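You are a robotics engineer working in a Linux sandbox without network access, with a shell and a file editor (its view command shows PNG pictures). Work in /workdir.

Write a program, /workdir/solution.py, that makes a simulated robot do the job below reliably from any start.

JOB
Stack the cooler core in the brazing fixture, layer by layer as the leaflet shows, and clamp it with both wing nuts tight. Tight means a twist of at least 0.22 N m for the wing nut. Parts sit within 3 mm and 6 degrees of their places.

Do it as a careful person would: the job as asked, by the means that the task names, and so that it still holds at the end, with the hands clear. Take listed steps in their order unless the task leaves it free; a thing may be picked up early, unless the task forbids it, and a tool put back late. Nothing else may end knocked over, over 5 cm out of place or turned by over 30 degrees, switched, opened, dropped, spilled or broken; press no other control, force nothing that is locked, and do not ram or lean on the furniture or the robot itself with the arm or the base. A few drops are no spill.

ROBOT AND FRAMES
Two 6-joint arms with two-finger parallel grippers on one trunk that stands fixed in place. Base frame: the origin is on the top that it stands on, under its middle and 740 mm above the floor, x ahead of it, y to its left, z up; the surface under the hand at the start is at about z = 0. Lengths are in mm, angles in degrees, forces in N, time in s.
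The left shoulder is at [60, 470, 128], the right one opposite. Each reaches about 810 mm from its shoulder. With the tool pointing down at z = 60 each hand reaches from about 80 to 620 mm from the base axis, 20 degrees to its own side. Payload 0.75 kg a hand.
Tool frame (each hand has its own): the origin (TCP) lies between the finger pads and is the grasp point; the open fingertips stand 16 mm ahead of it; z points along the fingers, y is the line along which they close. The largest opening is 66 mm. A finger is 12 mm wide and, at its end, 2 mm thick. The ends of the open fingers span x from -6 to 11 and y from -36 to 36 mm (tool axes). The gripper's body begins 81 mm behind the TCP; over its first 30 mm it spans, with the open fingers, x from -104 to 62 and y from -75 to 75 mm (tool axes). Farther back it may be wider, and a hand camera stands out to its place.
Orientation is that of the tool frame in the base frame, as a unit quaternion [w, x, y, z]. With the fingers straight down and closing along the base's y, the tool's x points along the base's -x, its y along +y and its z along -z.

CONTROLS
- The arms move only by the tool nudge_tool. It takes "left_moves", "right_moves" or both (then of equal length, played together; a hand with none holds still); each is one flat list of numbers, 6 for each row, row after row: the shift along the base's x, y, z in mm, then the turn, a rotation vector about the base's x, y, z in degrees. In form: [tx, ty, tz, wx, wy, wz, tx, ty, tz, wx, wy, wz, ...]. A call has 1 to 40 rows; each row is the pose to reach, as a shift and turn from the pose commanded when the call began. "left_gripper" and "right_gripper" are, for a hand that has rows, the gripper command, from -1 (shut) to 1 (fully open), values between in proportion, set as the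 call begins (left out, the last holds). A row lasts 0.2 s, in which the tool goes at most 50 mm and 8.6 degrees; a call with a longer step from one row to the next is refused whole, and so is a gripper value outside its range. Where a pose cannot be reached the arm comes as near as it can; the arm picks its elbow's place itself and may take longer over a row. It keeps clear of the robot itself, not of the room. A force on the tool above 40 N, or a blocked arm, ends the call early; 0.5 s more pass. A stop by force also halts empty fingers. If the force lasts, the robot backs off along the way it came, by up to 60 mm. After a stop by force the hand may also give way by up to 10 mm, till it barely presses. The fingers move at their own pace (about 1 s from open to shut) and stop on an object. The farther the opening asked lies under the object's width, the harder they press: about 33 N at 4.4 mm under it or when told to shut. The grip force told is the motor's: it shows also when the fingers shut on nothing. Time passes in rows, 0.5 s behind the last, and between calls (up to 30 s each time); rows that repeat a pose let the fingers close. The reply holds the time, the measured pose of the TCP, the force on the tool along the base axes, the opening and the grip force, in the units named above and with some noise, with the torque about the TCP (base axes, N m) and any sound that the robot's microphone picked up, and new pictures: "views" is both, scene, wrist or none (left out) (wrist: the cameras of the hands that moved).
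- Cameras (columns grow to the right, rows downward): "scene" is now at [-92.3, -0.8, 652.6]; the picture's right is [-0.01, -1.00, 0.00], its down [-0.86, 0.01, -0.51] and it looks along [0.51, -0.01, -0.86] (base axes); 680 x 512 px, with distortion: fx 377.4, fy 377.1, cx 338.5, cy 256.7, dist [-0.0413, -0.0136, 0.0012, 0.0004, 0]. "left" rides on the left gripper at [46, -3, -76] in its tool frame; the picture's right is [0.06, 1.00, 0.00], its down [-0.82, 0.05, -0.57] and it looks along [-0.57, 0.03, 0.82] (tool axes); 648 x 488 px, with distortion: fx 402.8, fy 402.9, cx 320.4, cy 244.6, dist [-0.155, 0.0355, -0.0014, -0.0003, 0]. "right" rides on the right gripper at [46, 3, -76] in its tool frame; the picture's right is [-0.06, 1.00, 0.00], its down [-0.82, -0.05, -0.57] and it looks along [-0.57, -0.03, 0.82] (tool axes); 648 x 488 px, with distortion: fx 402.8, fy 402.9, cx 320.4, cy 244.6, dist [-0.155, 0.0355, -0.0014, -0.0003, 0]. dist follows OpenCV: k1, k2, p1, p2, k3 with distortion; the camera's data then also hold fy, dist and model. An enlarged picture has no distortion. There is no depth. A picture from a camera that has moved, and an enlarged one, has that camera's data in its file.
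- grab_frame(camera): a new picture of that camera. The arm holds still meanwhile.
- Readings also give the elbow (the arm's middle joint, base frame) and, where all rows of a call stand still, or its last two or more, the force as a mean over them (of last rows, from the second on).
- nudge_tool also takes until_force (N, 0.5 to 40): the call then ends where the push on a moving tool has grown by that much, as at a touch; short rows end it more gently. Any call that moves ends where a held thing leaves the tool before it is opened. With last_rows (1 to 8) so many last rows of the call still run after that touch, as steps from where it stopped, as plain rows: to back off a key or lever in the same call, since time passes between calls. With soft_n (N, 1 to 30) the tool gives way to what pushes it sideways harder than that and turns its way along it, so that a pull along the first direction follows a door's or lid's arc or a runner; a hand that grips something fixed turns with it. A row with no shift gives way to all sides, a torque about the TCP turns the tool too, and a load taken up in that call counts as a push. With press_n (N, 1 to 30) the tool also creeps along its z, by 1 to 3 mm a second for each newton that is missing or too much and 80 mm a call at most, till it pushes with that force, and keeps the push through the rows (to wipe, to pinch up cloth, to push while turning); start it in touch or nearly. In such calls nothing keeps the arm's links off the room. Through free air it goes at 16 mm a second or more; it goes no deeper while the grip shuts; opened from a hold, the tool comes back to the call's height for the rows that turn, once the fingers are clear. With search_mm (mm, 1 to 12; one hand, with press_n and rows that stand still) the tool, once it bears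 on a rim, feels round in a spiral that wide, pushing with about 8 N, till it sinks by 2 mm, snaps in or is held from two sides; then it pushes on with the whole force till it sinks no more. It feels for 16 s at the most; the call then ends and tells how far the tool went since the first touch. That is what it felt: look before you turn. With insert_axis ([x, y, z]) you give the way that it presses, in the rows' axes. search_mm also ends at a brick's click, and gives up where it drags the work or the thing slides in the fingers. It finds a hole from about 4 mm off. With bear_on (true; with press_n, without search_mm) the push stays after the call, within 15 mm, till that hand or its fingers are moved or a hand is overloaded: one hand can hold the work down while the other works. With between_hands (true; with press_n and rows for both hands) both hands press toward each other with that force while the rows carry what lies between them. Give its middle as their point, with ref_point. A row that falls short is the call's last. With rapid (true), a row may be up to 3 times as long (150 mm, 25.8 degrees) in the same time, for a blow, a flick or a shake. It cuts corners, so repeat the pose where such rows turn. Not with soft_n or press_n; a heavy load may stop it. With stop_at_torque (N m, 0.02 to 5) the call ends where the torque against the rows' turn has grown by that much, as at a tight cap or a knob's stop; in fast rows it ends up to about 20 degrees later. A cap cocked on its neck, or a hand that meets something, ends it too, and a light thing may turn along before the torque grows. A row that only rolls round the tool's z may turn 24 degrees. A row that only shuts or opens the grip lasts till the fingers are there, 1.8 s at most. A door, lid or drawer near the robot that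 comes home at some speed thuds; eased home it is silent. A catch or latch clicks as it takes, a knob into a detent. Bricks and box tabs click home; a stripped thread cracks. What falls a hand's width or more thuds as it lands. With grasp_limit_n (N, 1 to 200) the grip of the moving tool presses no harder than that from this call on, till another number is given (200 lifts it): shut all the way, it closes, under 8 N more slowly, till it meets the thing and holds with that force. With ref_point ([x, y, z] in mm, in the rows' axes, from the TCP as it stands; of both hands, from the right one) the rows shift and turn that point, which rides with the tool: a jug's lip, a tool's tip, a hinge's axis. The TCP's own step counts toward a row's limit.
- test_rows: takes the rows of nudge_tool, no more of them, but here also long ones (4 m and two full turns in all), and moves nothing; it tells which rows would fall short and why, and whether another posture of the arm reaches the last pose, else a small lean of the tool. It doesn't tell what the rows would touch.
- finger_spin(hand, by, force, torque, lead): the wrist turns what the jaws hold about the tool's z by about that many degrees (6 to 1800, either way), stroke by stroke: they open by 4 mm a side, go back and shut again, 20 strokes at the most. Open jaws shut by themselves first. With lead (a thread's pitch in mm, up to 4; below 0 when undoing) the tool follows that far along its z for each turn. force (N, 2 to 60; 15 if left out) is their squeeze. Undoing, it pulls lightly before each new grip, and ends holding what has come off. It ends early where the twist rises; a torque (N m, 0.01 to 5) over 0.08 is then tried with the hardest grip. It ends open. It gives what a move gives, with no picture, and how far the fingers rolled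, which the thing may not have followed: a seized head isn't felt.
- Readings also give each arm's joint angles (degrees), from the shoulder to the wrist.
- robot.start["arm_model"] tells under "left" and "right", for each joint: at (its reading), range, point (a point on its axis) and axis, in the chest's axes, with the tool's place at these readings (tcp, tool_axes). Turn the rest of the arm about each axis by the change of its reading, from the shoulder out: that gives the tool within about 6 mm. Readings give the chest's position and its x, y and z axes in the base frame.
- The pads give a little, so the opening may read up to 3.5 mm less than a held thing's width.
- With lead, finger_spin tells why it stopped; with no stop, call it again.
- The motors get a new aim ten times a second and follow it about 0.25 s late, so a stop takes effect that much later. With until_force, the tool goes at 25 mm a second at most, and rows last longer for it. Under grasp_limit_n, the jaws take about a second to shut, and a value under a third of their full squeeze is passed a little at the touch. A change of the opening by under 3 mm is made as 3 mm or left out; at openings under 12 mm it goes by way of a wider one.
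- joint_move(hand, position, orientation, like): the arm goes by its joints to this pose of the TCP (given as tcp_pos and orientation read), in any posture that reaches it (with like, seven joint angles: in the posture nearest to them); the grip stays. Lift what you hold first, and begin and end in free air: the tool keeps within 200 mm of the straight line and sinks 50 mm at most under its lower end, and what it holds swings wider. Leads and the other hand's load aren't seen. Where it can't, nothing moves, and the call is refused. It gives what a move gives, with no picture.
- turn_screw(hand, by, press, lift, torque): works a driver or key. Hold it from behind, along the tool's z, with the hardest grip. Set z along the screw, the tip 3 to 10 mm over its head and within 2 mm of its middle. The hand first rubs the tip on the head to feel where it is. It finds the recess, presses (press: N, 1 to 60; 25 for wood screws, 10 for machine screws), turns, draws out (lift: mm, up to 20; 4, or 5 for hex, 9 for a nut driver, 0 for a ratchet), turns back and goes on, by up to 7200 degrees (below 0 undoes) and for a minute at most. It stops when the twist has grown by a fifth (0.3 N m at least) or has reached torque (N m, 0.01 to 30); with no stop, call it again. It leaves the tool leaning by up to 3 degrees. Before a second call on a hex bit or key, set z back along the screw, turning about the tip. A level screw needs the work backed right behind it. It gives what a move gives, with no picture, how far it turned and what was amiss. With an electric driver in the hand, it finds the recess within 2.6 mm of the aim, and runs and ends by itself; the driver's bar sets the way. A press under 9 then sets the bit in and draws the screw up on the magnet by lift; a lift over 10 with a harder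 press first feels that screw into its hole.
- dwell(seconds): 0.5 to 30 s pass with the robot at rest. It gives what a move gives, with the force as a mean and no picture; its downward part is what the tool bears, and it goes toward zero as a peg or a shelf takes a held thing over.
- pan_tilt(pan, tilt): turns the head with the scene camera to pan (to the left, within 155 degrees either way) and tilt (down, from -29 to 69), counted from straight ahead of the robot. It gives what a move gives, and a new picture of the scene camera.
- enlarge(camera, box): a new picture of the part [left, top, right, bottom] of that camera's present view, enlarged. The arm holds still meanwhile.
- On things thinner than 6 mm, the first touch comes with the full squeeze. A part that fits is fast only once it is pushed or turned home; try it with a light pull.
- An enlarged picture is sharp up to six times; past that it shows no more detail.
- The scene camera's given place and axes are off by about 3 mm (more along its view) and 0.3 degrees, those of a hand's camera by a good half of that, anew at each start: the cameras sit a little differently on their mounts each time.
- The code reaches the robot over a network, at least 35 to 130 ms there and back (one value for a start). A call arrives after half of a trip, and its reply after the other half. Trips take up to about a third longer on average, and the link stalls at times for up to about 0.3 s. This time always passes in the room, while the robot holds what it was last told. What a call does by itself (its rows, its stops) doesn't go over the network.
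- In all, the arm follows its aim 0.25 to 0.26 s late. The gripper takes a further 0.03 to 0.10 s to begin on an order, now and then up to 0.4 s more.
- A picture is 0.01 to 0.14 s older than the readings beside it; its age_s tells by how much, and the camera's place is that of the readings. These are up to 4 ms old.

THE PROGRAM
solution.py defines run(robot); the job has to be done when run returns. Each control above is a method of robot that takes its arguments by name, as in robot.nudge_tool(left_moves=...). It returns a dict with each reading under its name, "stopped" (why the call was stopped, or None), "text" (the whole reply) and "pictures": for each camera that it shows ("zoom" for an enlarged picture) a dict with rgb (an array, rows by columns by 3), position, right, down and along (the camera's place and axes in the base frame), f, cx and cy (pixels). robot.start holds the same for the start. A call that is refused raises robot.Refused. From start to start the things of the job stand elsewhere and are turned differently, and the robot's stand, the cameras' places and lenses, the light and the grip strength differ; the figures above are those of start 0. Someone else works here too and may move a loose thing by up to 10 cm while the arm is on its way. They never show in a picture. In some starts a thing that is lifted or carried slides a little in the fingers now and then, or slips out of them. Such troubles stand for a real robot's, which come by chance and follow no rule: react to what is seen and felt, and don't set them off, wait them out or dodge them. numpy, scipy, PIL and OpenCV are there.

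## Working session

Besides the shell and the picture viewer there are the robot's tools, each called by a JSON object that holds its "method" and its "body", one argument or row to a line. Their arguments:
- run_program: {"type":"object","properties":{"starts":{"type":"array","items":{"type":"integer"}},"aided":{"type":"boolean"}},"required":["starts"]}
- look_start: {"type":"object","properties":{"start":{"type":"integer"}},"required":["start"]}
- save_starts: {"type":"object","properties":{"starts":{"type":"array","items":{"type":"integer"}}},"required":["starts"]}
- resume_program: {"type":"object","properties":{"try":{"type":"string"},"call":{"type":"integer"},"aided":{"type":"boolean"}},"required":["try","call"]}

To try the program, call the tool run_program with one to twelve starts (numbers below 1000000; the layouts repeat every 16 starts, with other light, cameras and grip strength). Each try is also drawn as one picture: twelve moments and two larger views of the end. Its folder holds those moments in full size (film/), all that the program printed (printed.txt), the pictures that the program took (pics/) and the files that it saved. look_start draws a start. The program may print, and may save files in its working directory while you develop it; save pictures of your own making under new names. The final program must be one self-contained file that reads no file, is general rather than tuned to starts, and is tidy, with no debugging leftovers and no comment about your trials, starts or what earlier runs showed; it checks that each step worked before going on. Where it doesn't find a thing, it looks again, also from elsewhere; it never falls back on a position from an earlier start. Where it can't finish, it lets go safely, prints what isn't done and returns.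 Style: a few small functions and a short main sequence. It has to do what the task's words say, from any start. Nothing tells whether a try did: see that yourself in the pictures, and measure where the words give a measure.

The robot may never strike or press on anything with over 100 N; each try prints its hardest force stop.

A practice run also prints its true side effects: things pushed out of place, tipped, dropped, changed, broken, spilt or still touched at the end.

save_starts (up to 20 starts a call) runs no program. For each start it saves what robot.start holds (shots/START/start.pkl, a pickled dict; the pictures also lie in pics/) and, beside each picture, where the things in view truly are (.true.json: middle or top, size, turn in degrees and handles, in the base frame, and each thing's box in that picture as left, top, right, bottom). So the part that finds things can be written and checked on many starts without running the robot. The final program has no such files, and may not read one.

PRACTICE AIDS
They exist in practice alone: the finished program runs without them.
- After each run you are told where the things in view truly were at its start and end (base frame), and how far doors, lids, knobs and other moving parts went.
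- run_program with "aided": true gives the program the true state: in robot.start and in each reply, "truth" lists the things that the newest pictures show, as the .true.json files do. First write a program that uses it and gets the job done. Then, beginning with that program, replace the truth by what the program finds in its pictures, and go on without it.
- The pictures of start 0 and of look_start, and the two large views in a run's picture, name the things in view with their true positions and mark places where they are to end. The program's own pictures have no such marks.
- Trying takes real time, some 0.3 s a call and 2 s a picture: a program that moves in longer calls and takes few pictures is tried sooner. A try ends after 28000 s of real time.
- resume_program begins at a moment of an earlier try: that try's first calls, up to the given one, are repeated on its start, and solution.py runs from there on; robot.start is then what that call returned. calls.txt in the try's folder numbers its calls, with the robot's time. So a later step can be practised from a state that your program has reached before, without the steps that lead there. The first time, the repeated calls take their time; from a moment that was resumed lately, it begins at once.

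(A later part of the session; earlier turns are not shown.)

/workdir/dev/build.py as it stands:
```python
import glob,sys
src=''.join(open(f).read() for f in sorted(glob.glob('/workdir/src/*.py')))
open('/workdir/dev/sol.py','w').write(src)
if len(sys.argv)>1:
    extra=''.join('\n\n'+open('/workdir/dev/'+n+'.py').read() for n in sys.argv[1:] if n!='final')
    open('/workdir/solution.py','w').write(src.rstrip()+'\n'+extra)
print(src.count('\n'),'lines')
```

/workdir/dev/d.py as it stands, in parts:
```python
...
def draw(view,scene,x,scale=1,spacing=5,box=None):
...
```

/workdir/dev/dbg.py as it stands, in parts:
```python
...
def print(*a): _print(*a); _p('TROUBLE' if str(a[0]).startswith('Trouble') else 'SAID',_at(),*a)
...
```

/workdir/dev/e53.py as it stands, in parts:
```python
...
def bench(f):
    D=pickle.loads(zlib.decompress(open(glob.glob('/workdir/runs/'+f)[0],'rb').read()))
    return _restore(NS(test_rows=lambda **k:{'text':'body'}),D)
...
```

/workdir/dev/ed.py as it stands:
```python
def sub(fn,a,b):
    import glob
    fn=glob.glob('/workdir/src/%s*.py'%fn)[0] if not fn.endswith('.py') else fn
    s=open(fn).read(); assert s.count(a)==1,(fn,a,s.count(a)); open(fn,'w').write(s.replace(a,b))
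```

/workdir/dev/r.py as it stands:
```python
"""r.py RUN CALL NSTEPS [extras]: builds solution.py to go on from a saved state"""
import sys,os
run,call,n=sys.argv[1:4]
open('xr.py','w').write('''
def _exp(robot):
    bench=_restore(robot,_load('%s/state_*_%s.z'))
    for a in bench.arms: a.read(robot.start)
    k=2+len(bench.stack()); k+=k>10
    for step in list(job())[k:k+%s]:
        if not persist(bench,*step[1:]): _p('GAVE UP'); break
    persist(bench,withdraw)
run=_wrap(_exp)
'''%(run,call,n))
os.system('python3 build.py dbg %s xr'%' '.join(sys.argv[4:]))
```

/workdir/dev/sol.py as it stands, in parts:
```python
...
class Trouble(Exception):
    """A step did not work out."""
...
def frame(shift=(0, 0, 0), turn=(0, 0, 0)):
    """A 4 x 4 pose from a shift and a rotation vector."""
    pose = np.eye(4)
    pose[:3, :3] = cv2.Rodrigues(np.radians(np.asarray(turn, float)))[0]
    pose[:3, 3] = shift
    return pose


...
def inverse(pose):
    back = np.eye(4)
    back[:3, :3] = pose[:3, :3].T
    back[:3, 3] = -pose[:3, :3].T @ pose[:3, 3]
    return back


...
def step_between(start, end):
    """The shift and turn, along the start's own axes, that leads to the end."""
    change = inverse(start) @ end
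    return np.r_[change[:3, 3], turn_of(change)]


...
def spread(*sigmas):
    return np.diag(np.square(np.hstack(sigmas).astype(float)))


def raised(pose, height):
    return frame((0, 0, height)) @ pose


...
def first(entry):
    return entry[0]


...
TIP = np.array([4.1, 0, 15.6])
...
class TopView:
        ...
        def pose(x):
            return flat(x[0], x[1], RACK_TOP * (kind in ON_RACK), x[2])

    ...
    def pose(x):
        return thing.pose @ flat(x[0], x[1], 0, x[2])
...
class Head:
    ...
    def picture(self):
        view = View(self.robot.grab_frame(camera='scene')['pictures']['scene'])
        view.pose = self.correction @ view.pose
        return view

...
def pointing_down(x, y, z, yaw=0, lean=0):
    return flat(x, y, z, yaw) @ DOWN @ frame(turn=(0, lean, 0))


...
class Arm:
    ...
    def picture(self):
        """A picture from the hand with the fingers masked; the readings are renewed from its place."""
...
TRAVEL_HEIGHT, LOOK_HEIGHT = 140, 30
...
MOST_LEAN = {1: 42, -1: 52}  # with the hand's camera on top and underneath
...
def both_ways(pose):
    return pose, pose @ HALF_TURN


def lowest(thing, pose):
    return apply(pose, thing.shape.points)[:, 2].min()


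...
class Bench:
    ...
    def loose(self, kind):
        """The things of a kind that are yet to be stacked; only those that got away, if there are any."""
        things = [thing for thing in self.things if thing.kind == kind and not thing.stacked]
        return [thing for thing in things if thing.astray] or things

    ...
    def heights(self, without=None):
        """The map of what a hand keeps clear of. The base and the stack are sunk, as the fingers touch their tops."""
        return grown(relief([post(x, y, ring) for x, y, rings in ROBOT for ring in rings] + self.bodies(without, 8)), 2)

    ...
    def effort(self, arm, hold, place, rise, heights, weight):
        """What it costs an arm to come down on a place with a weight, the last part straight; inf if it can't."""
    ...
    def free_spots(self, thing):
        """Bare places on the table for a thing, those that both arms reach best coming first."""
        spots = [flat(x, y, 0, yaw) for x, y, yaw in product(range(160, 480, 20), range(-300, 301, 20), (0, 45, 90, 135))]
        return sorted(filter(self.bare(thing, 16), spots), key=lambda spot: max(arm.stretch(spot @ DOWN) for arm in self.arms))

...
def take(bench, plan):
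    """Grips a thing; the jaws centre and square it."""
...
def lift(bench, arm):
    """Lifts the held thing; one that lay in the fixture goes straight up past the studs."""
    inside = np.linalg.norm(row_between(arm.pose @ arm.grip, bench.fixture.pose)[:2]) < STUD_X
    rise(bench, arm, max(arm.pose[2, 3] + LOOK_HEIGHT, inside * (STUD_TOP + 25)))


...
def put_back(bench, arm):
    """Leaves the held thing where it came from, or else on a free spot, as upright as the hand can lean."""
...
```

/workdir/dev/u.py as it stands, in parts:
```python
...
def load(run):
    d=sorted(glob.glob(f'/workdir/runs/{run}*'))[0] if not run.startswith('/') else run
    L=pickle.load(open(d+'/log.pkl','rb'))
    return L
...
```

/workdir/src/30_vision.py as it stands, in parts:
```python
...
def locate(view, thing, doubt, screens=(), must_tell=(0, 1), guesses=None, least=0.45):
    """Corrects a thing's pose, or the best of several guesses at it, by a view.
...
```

```bash
cd /workdir/dev; grep -n -B1 -A4 "def lies_flat" ../src/*.py; python3 - <<'E'
from ed import sub
sub('60', '''def holds(thing, rough, sliding):
    """The holds that suit the fixture, or also rougher ones that only serve to bring a thing nearer; cheapest first."""
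''', '''class Pinch:
    """A hold on the two faces of a thing that stands on its edge."""

    def __init__(self, thing, share, yaw, lean):
        length, height, self.width = thing.size
        self.opening = self.width + 24
        self.pose = (frame((share * length, height / 2 - 14, self.width / 2), (-90, 0, 0))
                     @ pointing_down(0, 0, 0, yaw, lean) @ frame(-TIP))
        self.cost = (lean / 10) ** 2 + (share * length * thing.weight / 8) ** 2


def on_edge(thing):
    return abs(thing.pose[2, 1]) > 0.75


def holds(thing, rough, sliding):
    """The holds that suit the fixture, or also rougher ones that only serve to bring a thing nearer."""
    if on_edge(thing):
        return [Pinch(thing, *choice) for choice in product((-0.3, -0.15, 0, 0.15, 0.3), (0, 180), range(-30, 31, 10))]
''')
sub('60', "    return sorted(found, key=lambda hold: hold.cost)\n", "    return found\n")
sub('60', "        for hold, arm in product(holds(thing, rough, sliding), self.arms):\n",
          "        for hold, arm in product(sorted(holds(thing, rough, sliding), key=lambda hold: hold.cost), self.arms):\n")
sub('60', "        shifts = np.array([(x, y, TRAVEL_HEIGHT - pose[2, 3]) for x, y in product(range(-200, 201, 10), repeat=2)])\n",
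          "        height = TRAVEL_HEIGHT + 30 * bool(arm.held and on_edge(arm.held))\n        shifts = np.array([(x, y, height - pose[2, 3]) for x, y in product(range(-200, 201, 10), repeat=2)])\n")
sub('70', '''    tipped = frame(turn=tool[:3, 1] * (np.clip(lean, -MOST_LEAN[-1], MOST_LEAN[1]) - lean))
''', '''    tipped = frame(turn=(55, 0, 0) if on_edge(thing) else tool[:3, 1] * (np.clip(lean, -MOST_LEAN[-1], MOST_LEAN[1]) - lean))
''')
sub('70', '''def fetch(bench, kind, goal, clearance):''', '''def keel_over(bench, thing):
    """Takes a thing that stands on its edge, and leaves it leaning on the table so that it tips over."""
    plan = bench.plan(thing, thing.pose, thing.pose)
    if plan.arm:
        take(bench, plan)
        lift(bench, plan.arm)
        put_back(bench, plan.arm)


def fetch(bench, kind, goal, clearance):''')
sub('70', '''        raise Trouble(f'no {kind} is to be seen')
''', '''        raise Trouble(f'no {kind} is to be seen')
    if on_edge(bench.loose(kind)[0]):
        keel_over(bench, bench.loose(kind)[0])
        raise Trouble(f'the {kind} stood on its edge')
''')
E
grep -n "holds(" ../src/*.py
python3 build.py dbg x0; cat > e71.py <<'E'
from e53 import *
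np.set_printoptions(precision=2,suppress=True,linewidth=150)
for n in (210,310):
    b=bench(f'066_start333/state_widefin_{n}.z'); t=b.loose('wide fin')[0]
    for a in b.arms: a.asked={}; a.gap=66
    t0=time.time(); p=b.plan(t,t.pose,t.pose)
    T=p.start@p.hold.pose
    print(n,p.cost,p.hold.cost,p.arm.hand,T,time.time()-t0)
    a=p.arm; t.pose=p.start; a.held=t; a.hold=p.hold; a.grip=inverse(p.hold.pose)
    tipped=frame(turn=(55,0,0)); tipped=raised(tipped,-lowest(t,tipped)); H=b.heights(without=t)
    S=[pose @ tipped for spot in (t.home, *b.free_spots(t)[:600:3]) for pose in both_ways(spot)]
    E=np.array([b.effort(a,a.hold,s,30,H,0) for s in S]); print(len(E),(E<8).sum(),E[:8],time.time()-t0)
E
python3 e71.py
```

```text
../src/10_geometry.py-83-
../src/10_geometry.py:84:def lies_flat(pose):
../src/10_geometry.py-85-    return pose[..., 2, 2] > np.cos(np.radians(1.5))
../src/10_geometry.py-86-
../src/10_geometry.py-87-
../src/10_geometry.py-88-def first(entry):
../src/60_bench.py:63:def holds(thing, rough, sliding):
../src/60_bench.py:230:        for hold, arm in product(sorted(holds(thing, rough, sliding), key=lambda hold: hold.cost), self.arms):
../src/80_nuts.py:10:def lying_holds(nut):
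../src/80_nuts.py:38:        heights, ways = bench.heights(without=nut), list(lying_holds(nut))
2049 lines
210 0.0 0.0 left [[ -0.5    0.82  -0.29 309.86]
 [  0.86   0.51  -0.03  83.27]
 [  0.12  -0.26  -0.96  68.73]
 [  0.     0.     0.     1.  ]] 0.04423213005065918
46 11 [inf  0. inf inf inf inf inf inf] 0.3007197380065918
310 0.0 0.0 left [[ -0.41   0.88  -0.25 306.57]
 [  0.91   0.42  -0.03  78.84]
 [  0.08  -0.24  -0.97  70.59]
 [  0.     0.     0.     1.  ]] 0.042223453521728516
46 11 [inf  0. inf inf inf inf inf inf] 0.30496835708618164
```

```bash
cd /workdir/dev; cat ../src/80_nuts.py; python3 r.py 066_start333 210 1 x9
```

```text
# ---------------------------------------------------------------- the wing nuts

THREAD_TOP, SNUG, TIGHT = 81.0, 0.13, 0.33  # mm, N m, N m
STROKE_END, STROKE, WING_LEAD = 150, 215, 45  # a finger's edge meets a wing this far past the middle between the two
CLEAR_GAP, DRIVING_GAP = 54, 19.5


def lying_holds(nut):
    """Holds across the wing tips of a nut on its side. Those that lean far enough to its top can stand it up."""
    wings, top = nut.pose[:3, 1], nut.pose[:3, 2]
    pivot = flat(*apply(nut.pose, (0, 0, 15)), np.degrees(np.arctan2(-wings[0], wings[1])))
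    pivot = max(both_ways(pivot), key=lambda pose: pose[:3, 0] @ top)
    tilt = np.degrees(np.arctan2(pivot[:3, 0] @ top, top[2]))
    height = pivot[2, 3] - lowest(nut, nut.pose) - 0.7
    for way, lean in product((1, -1), range(-20, 51, 5)):
        hold, sine, cosine = Hold(nut.kind, 0, 0), np.sin(np.radians(lean)), np.cos(np.radians(lean))
        hold.pose = (inverse(nut.pose) @ pivot @ pointing_down(0, 0, 0, 90 - 90 * way, way * lean)
                     @ frame((0, 0, (height - 5.15 * abs(sine)) / cosine) - TIP))
        hold.rights = tilt - lean - MOST_LEAN[-way] < 40
        hold.cost = 25 * (not hold.rights) + (lean / 20) ** 2 + (15 * wings[2] * sine) ** 2
        yield hold


def stand_up(bench, nut):
    """Turns a wing nut that lies on its side back onto its foot, after moving it as it lies if need be."""
    def plan_at(pose):
        return min((Plan(hold.cost + bench.effort(arm, hold, pose, LOOK_HEIGHT, heights, 0), nut, arm, hold, pose, pose)
                    for hold, arm in product(ways, bench.arms)), key=first)

    def awkwardness(pose):
        effort = bench.effort(plan.arm, plan.hold, pose, LOOK_HEIGHT, heights, 0)
        return effort + plan_at(pose).cost if effort < MOST_COST else effort
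    for _ in range(3):
        if nut.pose[2, 2] > 0.7:
            return
        heights, ways = bench.heights(without=nut), list(lying_holds(nut))
        plan, lying = plan_at(nut.pose), frame(-np.r_[nut.pose[:2, 3], lowest(nut, nut.pose)]) @ nut.pose
        if plan.cost > MOST_COST:
            raise Trouble('no arm gets at the wing nut that lies on its side')
        take(bench, plan)
        lift(bench, plan.arm)
        if plan.hold.rights:
            put_back(bench, plan.arm)
        else:
            spots = [pose @ lying for spot in bench.free_spots(nut)[:200:5] for pose in both_ways(spot)]
            set_down(bench, plan.arm, min(spots, key=awkwardness))
        track_down(bench, nut)


def start_nut(bench, x):
    """Brings a wing nut and leaves it on a stud, at the top of the thread."""
    for nut in bench.loose('wing nut'):
        stand_up(bench, nut)
    arm, tip = fetch(bench, 'wing nut', bench.fixture.pose @ flat(x, 0, STUD_TOP, 90), 8)
    thread_on(bench, arm, raised(tip, 5))
    seat = raised(tip, THREAD_TOP + 1 - STUD_TOP) @ inverse(arm.grip)
    lower(arm, seat, 3, 4)
    arm.trim(seat, 1.5, 2, push=0)
    arm.held.stacked = True
    let_go(bench, arm, STUD_TOP + 40)


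def locate_nut(view, nut, screens=(), least=0.45):
    """Corrects the height and the turn of a wing nut that should sit on a stud. Tells whether it does."""
    seen, guesses = copy(nut), [nut.pose @ flat(yaw=yaw) for yaw in range(0, 180, 30)]
    if locate(view, seen, spread(1, 1, 3, 0.3, 0.3, 10), screens, guesses=guesses, least=least) is None:
        return False
    nut.pose = flat(*nut.pose[:2, 3], seen.pose[2, 3], yaw_of(seen.pose))
    return True


def put_nut_on(bench, x):
    """Gives the wing nut that the head camera shows on a stud, after putting one there if need be."""
    while True:
        views = bench.overview()
        seen = Thing('wing nut', bench.fixture.pose @ flat(x, 0, THREAD_TOP - 3))
        distance, nut = min(((np.linalg.norm(row_between(thing.pose, seen.pose)[:2]), thing) for thing in bench.things
                             if thing.kind == seen.kind), key=first, default=(np.inf, None))
        if nut and locate_nut(bench.head.close_up(apply(seen.pose, block(60, 60, 20))), seen, [bench.fixture], 0.65):
            bench.before, nut.pose, nut.stacked, nut.astray = views, seen.pose, True, False
            return nut
        if distance < STUD_X and nut.stacked:
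            nut.stacked, nut.astray = False, True
            raise Trouble('the wing nut does not sit on its stud')
        start_nut(bench, x)


def between_wings(arm, nut, level):
    """The pose, and the wrist's angle, with the fingers midway between a nut's wings and a stroke ahead of them."""
    pose = pointing_down(*nut.pose[:2, 3], level + 5 + TIP[2], yaw_of(nut.pose) + 90)
    first, spin = STROKE_END - STROKE - 20, (arm.chain.solve(pose) - arm.errors[:6])[SPIN] * arm.chain.sense
    start = first + (spin - first) % 180
    return pose @ flat(yaw=start - spin), start


def is_down(arm, nut, level):
    """Looks how a nut's wings stand, and tells whether it is down on the pressure bar."""
    if not locate_nut(arm.picture(), nut):
        raise Trouble('a wing nut does not show between the fingers')
    return nut.pose[2, 3] < level + 4.5


def drive_wings(arm, nut, level, twist, snug):
    """Pushes the wings round with the fingers' edges, in small steps once the nut is snug. Tells if it took the twist."""
    tight, twists = False, [0]
    for _ in range(24):
        pose, start = between_wings(arm, nut, level)
        arm.spin_to(start, 22, **arm.jaws(CLEAR_GAP))
        arm.trim(pose, 1.6, push=0)
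        snug = snug or arm.spin_to(STROKE_END, 14, stop_at_torque=0.12, **arm.jaws(DRIVING_GAP))
        while snug and not tight and arm.spin < STROKE_END + 10:
            stopped = arm.spin_to(arm.spin + 8, 2, stop_at_torque=0.25, **arm.jaws(DRIVING_GAP))
            twists.append(arm.reply[f'{arm.hand}_torque'][2])
            tight = 'torque' in (stopped or '') or np.mean(twists[-2:]) > twist
        nut.pose = flat(*nut.pose[:3, 3], yaw_of(arm.pose) + 90 + WING_LEAD)
        snug = snug and twists[-1] > SNUG
        if tight:
            break
    arm.spin_to(arm.spin - WING_LEAD, 10, **arm.jaws(CLEAR_GAP))
    return tight


def tighten_nut(bench, x, level, twist):
    """Screws a stud's nut down till it takes a twist, and sees that it then sits on the pressure bar."""
    nut = put_nut_on(bench, x)
    arm = min(bench.arms, key=lambda arm: arm.stretch(nut.pose @ DOWN))
    pose, _ = between_wings(arm, nut, level)
    approach(bench, arm, raised(pose, LOOK_HEIGHT))
    lower(arm, raised(pose, LOOK_HEIGHT), 25, 6, **arm.jaws(CLEAR_GAP))
    lower(arm, pose)
    if not drive_wings(arm, nut, level, twist, snug=is_down(arm, nut, level)):
        raise Trouble('a wing nut does not get tight')
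    if not is_down(arm, nut, level):
        raise Trouble('a wing nut is stuck above the pressure bar')
    rise(bench, arm, STUD_TOP + 40)
2049 lines
```

{"method": "resume_program", "body": {
  "try": "066_start333",
  "call": 210,
  "aided": true
}}

```text
start 333: the program ran to its end; ended at 538 s after 83 calls; force stops 0; side effects: none; picture: runs/067_start333/film.png
truly, at the start (base frame, mm): thick side plate middle [491.0, -207.0, 15.0], turned -84.0 degrees; short bar middle [556.0, -165.0, 5.0], turned -180.0 degrees; short bar middle [47.0, -151.0, 5.0], turned 20.0 degrees; wide fin middle [351.0, 287.0, 5.0], turned -80.0 degrees; thin parting sheet middle [406.0, -217.0, 13.0], turned -84.0 degrees; long bar middle [501.0, -38.0, 5.0], turned 42.0 degrees; long bar middle [163.0, 214.0, 5.0], turned 0.0 degrees; narrow fin middle [458.0, 313.0, 5.0], turned 89.0 degrees; thin parting sheet middle [322.0, -226.0, 13.0], turned -84.0 degrees; short bar middle [183.0, 115.0, 5.0], turned 9.0 degrees; short bar middle [220.0, 261.0, 5.0], turned 103.0 degrees; wide fin middle [150.0, 351.0, 5.0], turned 4.0 degrees; thick side plate middle [237.0, -236.0, 15.0], turned -84.0 degrees; graphite block middle [375.0, -15.0, 5.0], turned -85.0 degrees; pressure bar middle [434.0, 174.0, 5.0], turned 177.0 degrees; wing nut middle [374.0, -386.0, 10.0], turned -146.0 degrees
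truly, at the end (base frame, mm): thick side plate middle [491.0, -207.0, 15.0], turned -84.0 degrees; short bar middle [556.0, -165.0, 5.0], turned -180.0 degrees; short bar middle [47.0, -151.0, 5.0], turned 20.0 degrees; wide fin middle [260.0, 69.0, 22.0], turned -90.0 degrees; thin parting sheet middle [406.0, -217.0, 13.0], turned -84.0 degrees; long bar middle [501.0, -38.0, 5.0], turned 42.0 degrees; long bar middle [163.0, 214.0, 5.0], turned 0.0 degrees; narrow fin middle [458.0, 313.0, 5.0], turned 89.0 degrees; thin parting sheet middle [322.0, -226.0, 13.0], turned -84.0 degrees; short bar middle [260.0, -6.0, 22.0], turned 90.0 degrees; short bar middle [220.0, 261.0, 5.0], turned 103.0 degrees; wide fin middle [150.0, 351.0, 5.0], turned 4.0 degrees; thick side plate middle [261.0, 71.0, 15.0], turned 90.0 degrees; graphite block middle [375.0, -15.0, 5.0], turned -85.0 degrees; pressure bar middle [434.0, 174.0, 5.0], turned 177.0 degrees; wing nut middle [374.0, -386.0, 10.0], turned -146.0 degrees
Trouble: the wide fin stood on its edge.
calls 84 real 158 s
```

```bash
cd /workdir/dev; cat d.py | head -40; ls ../runs/066_start324/pics | sed -n 1,400p | awk -F_ '$1>=340 && $1<=352'; sed -n 340,352p ../runs/066_start324/calls.txt | cut -c1-150
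```

```text
import numpy as np, cv2, pickle, glob, sys, time
from u import load,pic,mont,plot
from sol import *
import sol
def draw(view,scene,x,scale=1,spacing=5,box=None):
    im=view.image.copy(); im[view.open==0]*=(1,.7,.7); im=np.clip(im*min(2.0,max(1,110/im.mean())),0,255).astype(np.uint8)
    im=cv2.resize(im,None,fx=scale,fy=scale,interpolation=cv2.INTER_CUBIC)
    p,n,_,o=expected_edges(view,scene,x,spacing)
    if len(p):
        e,c=view.nearest_edges(p,n,2)
        for u,ee,cc in zip(p,e,c): cv2.circle(im,tuple(np.round(((u+.5)*scale-.5)*16).astype(int)),11,(0,255,0) if abs(ee)<1.2 and cc>.4 else (255,0,0),-1,cv2.LINE_AA,4)
    if box is not None: im=im[int(box[1]*scale):int(box[3]*scale),int(box[0]*scale):int(box[2]*scale)]
    return im
def tiles(i):
    L=load('00%d_start%d'%(4 if i<8 else 5,i))
    return [View(pic(r['pictures']['zoom'])) for n,k,r,c in L if n=='enlarge'],[r['truth'] for n,k,r,c in L if n=='pan_tilt'][0]
NAMES={'thick side plate':'thick plate','thin parting sheet':'thin sheet'}
def true_things(tr):
    out=[]
    for t in tr:
        k=NAMES.get(t['name'],t['name'])
        if k in SIZES: out.append(Thing(k,flat(*t['centre'][:2],t['foot_top_z'][0],t['yaw']+(90 if k=='wing nut' else 0))))
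    return out
class Fake:
    def test_rows(s,**k): return {'text':'body'}
    def __init__(s,L): s.start=dict(L[0][2]); s.start['pictures']={k:pic(v) for k,v in s.start['pictures'].items()}
def trace(L,hand):
    """(index, name, time, aim, joints, reply, kwargs) for each move of a hand"""
    a=Arm(Fake(L),hand); cmd=a.chain.pose(a.joints); out=[]; aim=a.joints
    for i,(n,k,r,_) in enumerate(L):
        if 'refused' in r or hand+'_tcp_pos' not in r: continue
        if n=='joint_move' and k['hand']==hand: cmd=frame(k['position']); cmd[:3,:3]=Rotation.from_quat(np.roll(k['orientation'],-1)).as_matrix()
        elif hand+'_moves' in k:
            row=np.array(k[hand+'_moves'][-6:]); c=frame(turn=row[3:])@cmd; c[:3,3]=cmd[:3,3]+row[:3]; cmd=c
        elif n!='dwell': continue
        a.read(r); aim=a.chain.solve(cmd,a.joints); out.append((i,n,r['time'],aim,a.joints,r,k))
    return out
345_scene.json
345_scene.png
346_zoom.json
346_zoom.png
349_left.json
349_left.png
351_left.json
351_left.png
340 652.2 s nudge_tool
341 654.6 s nudge_tool
342 656.4 s nudge_tool
343 659.4 s nudge_tool
344 661.2 s nudge_tool
345 662.1 s joint_move
346 666.7 s nudge_tool
347 668.3 s nudge_tool
348 668.4 s grab_frame
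349 671.4 s nudge_tool
350 671.4 s grab_frame
351 674.8 s nudge_tool
352 677.1 s nudge_tool
```

```bash
cd /workdir/dev; cat > e72.py <<'E'
from e53 import *
import json
from PIL import Image
np.set_printoptions(precision=2,suppress=True,linewidth=150)
L=load('066_start324')
ims=[]
for n in (350,379,408,437):
    b=bench(f'066_start324/state_trouble_{n}.z')
    i=max(i for i,(nm,k,r,_) in enumerate(L[:n+2]) if nm=='grab_frame'); r=L[i][2]
    a=b.arms[0]; b.robot.grab_frame=lambda camera:{'pictures':{camera:pic(r['pictures'][camera])}}
    a.robot=b.robot; v=a.picture()
    t=max(b.loose('long bar'),key=lambda t:t.pose[0,3]); others=[o for o in b.things if o is not t]
    for s in (4,6,8,10):
        seen=copy(t); t0=time.time(); d=locate(v,seen,spread(s,4,1,.3,.3,3),others)
        print(n,i,s,d is not None,t.pose[:2,3],step_between(t.pose,seen.pose),'%.1f s'%(time.time()-t0))
E
python3 e72.py
```

```text
350 350 4 False [618.48 338.41] [0. 0. 0. 0. 0. 0.] 0.2 s
350 350 6 False [618.48 338.41] [0. 0. 0. 0. 0. 0.] 0.2 s
350 350 8 False [618.48 338.41] [0. 0. 0. 0. 0. 0.] 0.2 s
350 350 10 False [618.48 338.41] [0. 0. 0. 0. 0. 0.] 0.3 s
379 379 4 False [616.06 376.68] [0. 0. 0. 0. 0. 0.] 0.2 s
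379 379 6 False [616.06 376.68] [0. 0. 0. 0. 0. 0.] 0.2 s
379 379 8 False [616.06 376.68] [0. 0. 0. 0. 0. 0.] 0.2 s
379 379 10 False [616.06 376.68] [0. 0. 0. 0. 0. 0.] 0.2 s
408 408 4 False [616.06 376.68] [0. 0. 0. 0. 0. 0.] 0.2 s
408 408 6 False [616.06 376.68] [0. 0. 0. 0. 0. 0.] 0.2 s
408 408 8 True [616.06 376.68] [10.35 -0.91  0.49  0.   -0.04 -0.06] 0.2 s
408 408 10 True [616.06 376.68] [10.52 -0.9   0.43  0.   -0.03 -0.07] 0.3 s
437 437 4 False [616.06 376.68] [0. 0. 0. 0. 0. 0.] 0.2 s
437 437 6 False [616.06 376.68] [0. 0. 0. 0. 0. 0.] 0.2 s
437 437 8 True [616.06 376.68] [-14.74   0.1   -0.52  -0.     0.04   0.13] 0.2 s
437 437 10 True [616.06 376.68] [-14.83   0.09  -0.45  -0.     0.04   0.13] 0.2 s
```

```bash
cd /workdir/dev; cat > e72.py <<'E'
from e53 import *
np.set_printoptions(precision=2,suppress=True,linewidth=150)
L=load('066_start324')
ims=[]
for n in (379,408,437,467,497,526):
    b=bench(f'066_start324/state_trouble_{n}.z')
    i=max(i for i,(nm,k,r,_) in enumerate(L[:n+2]) if nm=='grab_frame'); r=L[i][2]
    a=[a for a in b.arms if a.hand in r['pictures']][0]; b.robot.grab_frame=lambda camera:{'pictures':{camera:pic(r['pictures'][camera])}}
    a.robot=b.robot; v=a.picture()
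    t=max(b.loose('long bar'),key=lambda t:t.pose[0,3]); others=[o for o in b.things if o is not t]
    seen=copy(t); d=locate(v,seen,spread(10,4,1,.3,.3,3),others)
    print(n,i,d is not None,t.pose[:2,3],t.pose[:2,0],seen.pose[:2,3],step_between(t.pose,seen.pose), [x['centre'] for x in r.get('truth',[]) if x['name']=='long bar'])
    ims.append(draw(v,lambda x:[(seen.shape,inverse(v.pose)@seen.pose,1)],np.zeros(1),1,8)[:, 160:490])
cv2.imwrite('/workdir/v.png',np.hstack(ims)[...,::-1])
E
python3 e72.py
```

```text
379 379 False [616.06 376.68] [0.86 0.51] [616.06 376.68] [0. 0. 0. 0. 0. 0.] [[623.0, 381.0, 5.0], [283.0, 70.0, 33.0]]
408 408 True [616.06 376.68] [0.86 0.51] [625.6  381.21] [10.52 -0.9   0.43  0.   -0.03 -0.07] [[623.0, 381.0, 5.0], [283.0, 70.0, 33.0]]
437 437 True [616.06 376.68] [-0.86 -0.51] [628.91 384.09] [-14.83   0.09  -0.45  -0.     0.04   0.13] [[623.0, 381.0, 5.0], [283.0, 70.0, 33.0]]
467 467 True [616.06 376.68] [-0.86 -0.51] [628.93 384.18] [-14.89   0.03  -0.34  -0.     0.03   0.09] [[623.0, 381.0, 5.0], [283.0, 70.0, 33.0]]
497 497 True [616.06 376.68] [0.86 0.51] [625.81 381.44] [10.81 -0.82  0.39 -0.01 -0.04 -0.08] [[623.0, 381.0, 5.0], [283.0, 70.0, 33.0]]
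526 526 False [616.06 376.68] [0.86 0.51] [616.06 376.68] [0. 0. 0. 0. 0. 0.] [[623.0, 381.0, 5.0], [283.0, 70.0, 33.0]]
```

View /workdir/v.png

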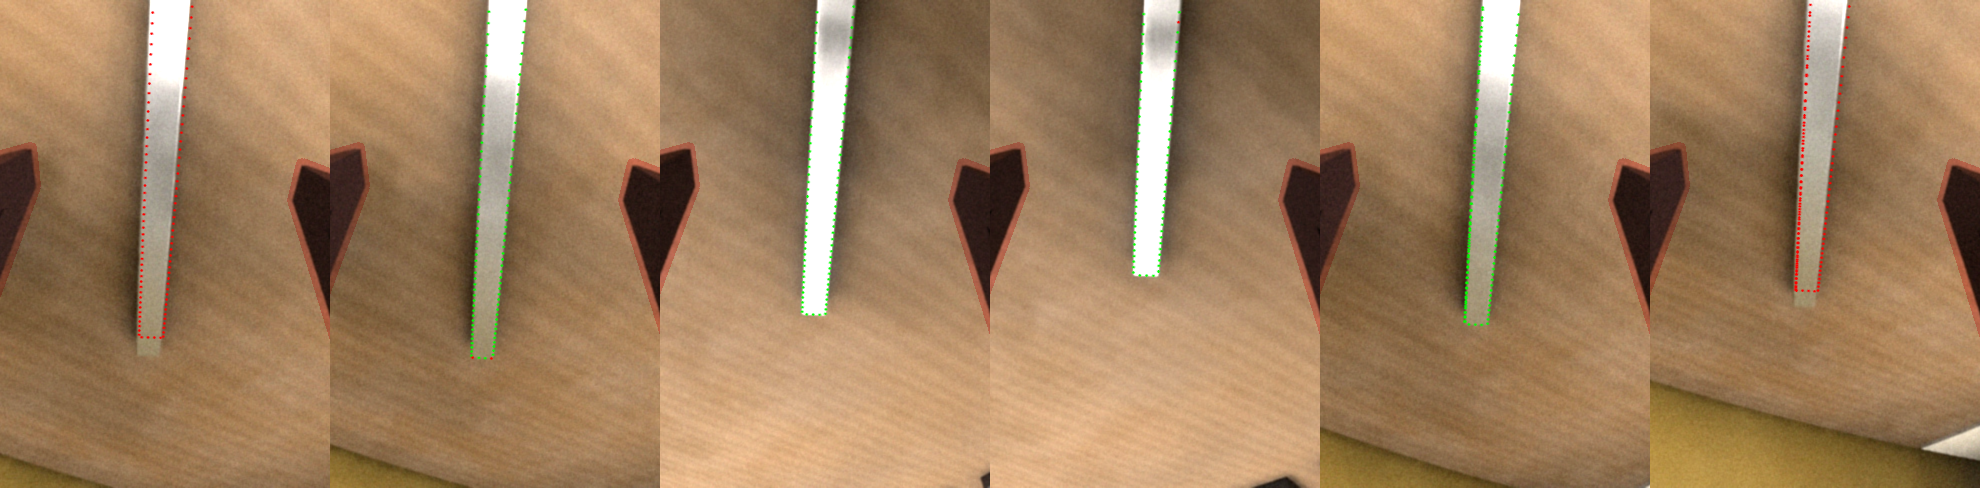

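```bash
cd /workdir/dev; cat build.py; python3 build.py final; cd ..; python3 -m pyflakes solution.py 2>&1 | head; python3 -c "import solution" ; grep -n "open(\|import \|print(" solution.py; sed -n 1,30p solution.py; awk 'length>130' solution.py | wc -l; grep -n "#" solution.py | grep -v "# ----"
```

```text
import glob,sys
src=''.join(open(f).read() for f in sorted(glob.glob('/workdir/src/*.py')))
open('/workdir/dev/sol.py','w').write(src)
if len(sys.argv)>1:
    extra=''.join('\n\n'+open('/workdir/dev/'+n+'.py').read() for n in sys.argv[1:] if n!='final')
    open('/workdir/solution.py','w').write(src.rstrip()+'\n'+extra)
print(src.count('\n'),'lines')
2049 lines
python3.13: No module named pyflakes
6:from collections import namedtuple
7:from copy import copy
8:from itertools import product, takewhile
10:import cv2
11:import numpy as np
12:from scipy.optimize import linear_sum_assignment, minimize
13:from scipy.spatial import ConvexHull
14:from scipy.spatial.transform import Rotation
2018:            print(f'Trouble: {trouble}.')
2047:        print(f'Giving up. Not done: {"; ".join(step[0] for step in steps)}.')
2049:        print('The core is stacked and both wing nuts are tight.')
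"""Stacks the cooler core in the brazing fixture and clamps it with the two wing nuts.

Things are found by fitting their edges in the pictures. The head camera maps the table; the hand
cameras tie each arm's joint readings to that map. Lengths are in mm, angles in degrees.
"""
from collections import namedtuple
from copy import copy
from itertools import product, takewhile

import cv2
import numpy as np
from scipy.optimize import linear_sum_assignment, minimize
from scipy.spatial import ConvexHull
from scipy.spatial.transform import Rotation


class Trouble(Exception):
    """A step did not work out."""


# ---------------------------------------------------------------- poses

def frame(shift=(0, 0, 0), turn=(0, 0, 0)):
    """A 4 x 4 pose from a shift and a rotation vector."""
    pose = np.eye(4)
    pose[:3, :3] = cv2.Rodrigues(np.radians(np.asarray(turn, float)))[0]
    pose[:3, 3] = shift
    return pose


0
174:GRIPS = {  # the fingertips' height above the underside, and the squeeze and the weight in N
180:CRESTS = {'wide fin': (0, 30), 'narrow fin': (1, 8)}  # the axis across them, and their number
454:        if thing.kind == 'long bar' and 0 in must_tell:  # its small ends count for little in the search
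805:STIFFNESS = np.array([150, 150, 150, 20, 20, 20])  # N m a radian
818:        self.limits[[ELBOW, PITCH], 0] = 19, 6  # neither may straighten
1139:MOST_STRAIN = 11.8  # N m that a shoulder surely lifts
1140:MOST_COST = 120  # a dearer plan would run the fingers into something
1141:MOST_LEAN = {1: 42, -1: 52}  # with the hand's camera on top and underneath
1142:SPARE = np.array([7, 7, 4, 7, 7, 7])  # degrees that a plan leaves to each joint's limit
1376:        taken[:-MAP_CORNER[0]] = 1  # behind the head
1456:    lengthwise = np.clip(2 + len(arm.tried), 4, 10)  # the search widens from try to try
1518:    closer.open = view.open | (thing.kind == 'short bar')  # its ends, at the fingers, tell how far off it is
1660:Part = namedtuple('Part', 'kind place way', defaults=[(0, 0), [(0, 0, 0)]])  # in the fixture's frame, on its layer
1662:# First a bar, then the fin, which is brought up to it, then the other bar into the room that is left.
1669:# The top parts are eased to and fro, off the shoulders below the studs' threads.
1721:    if thing.kind == 'pressure bar':  # on the studs' shoulders it would lie only 3 mm too high
1781:    crowded = part is NARROW[-1]  # the fin leaves no room for a finger, so the bar drops the last bit
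1825:THREAD_TOP, SNUG, TIGHT = 81.0, 0.13, 0.33  # mm, N m, N m
1826:STROKE_END, STROKE, WING_LEAD = 150, 215, 45  # a finger's edge meets a wing this far past the middle between the two
```

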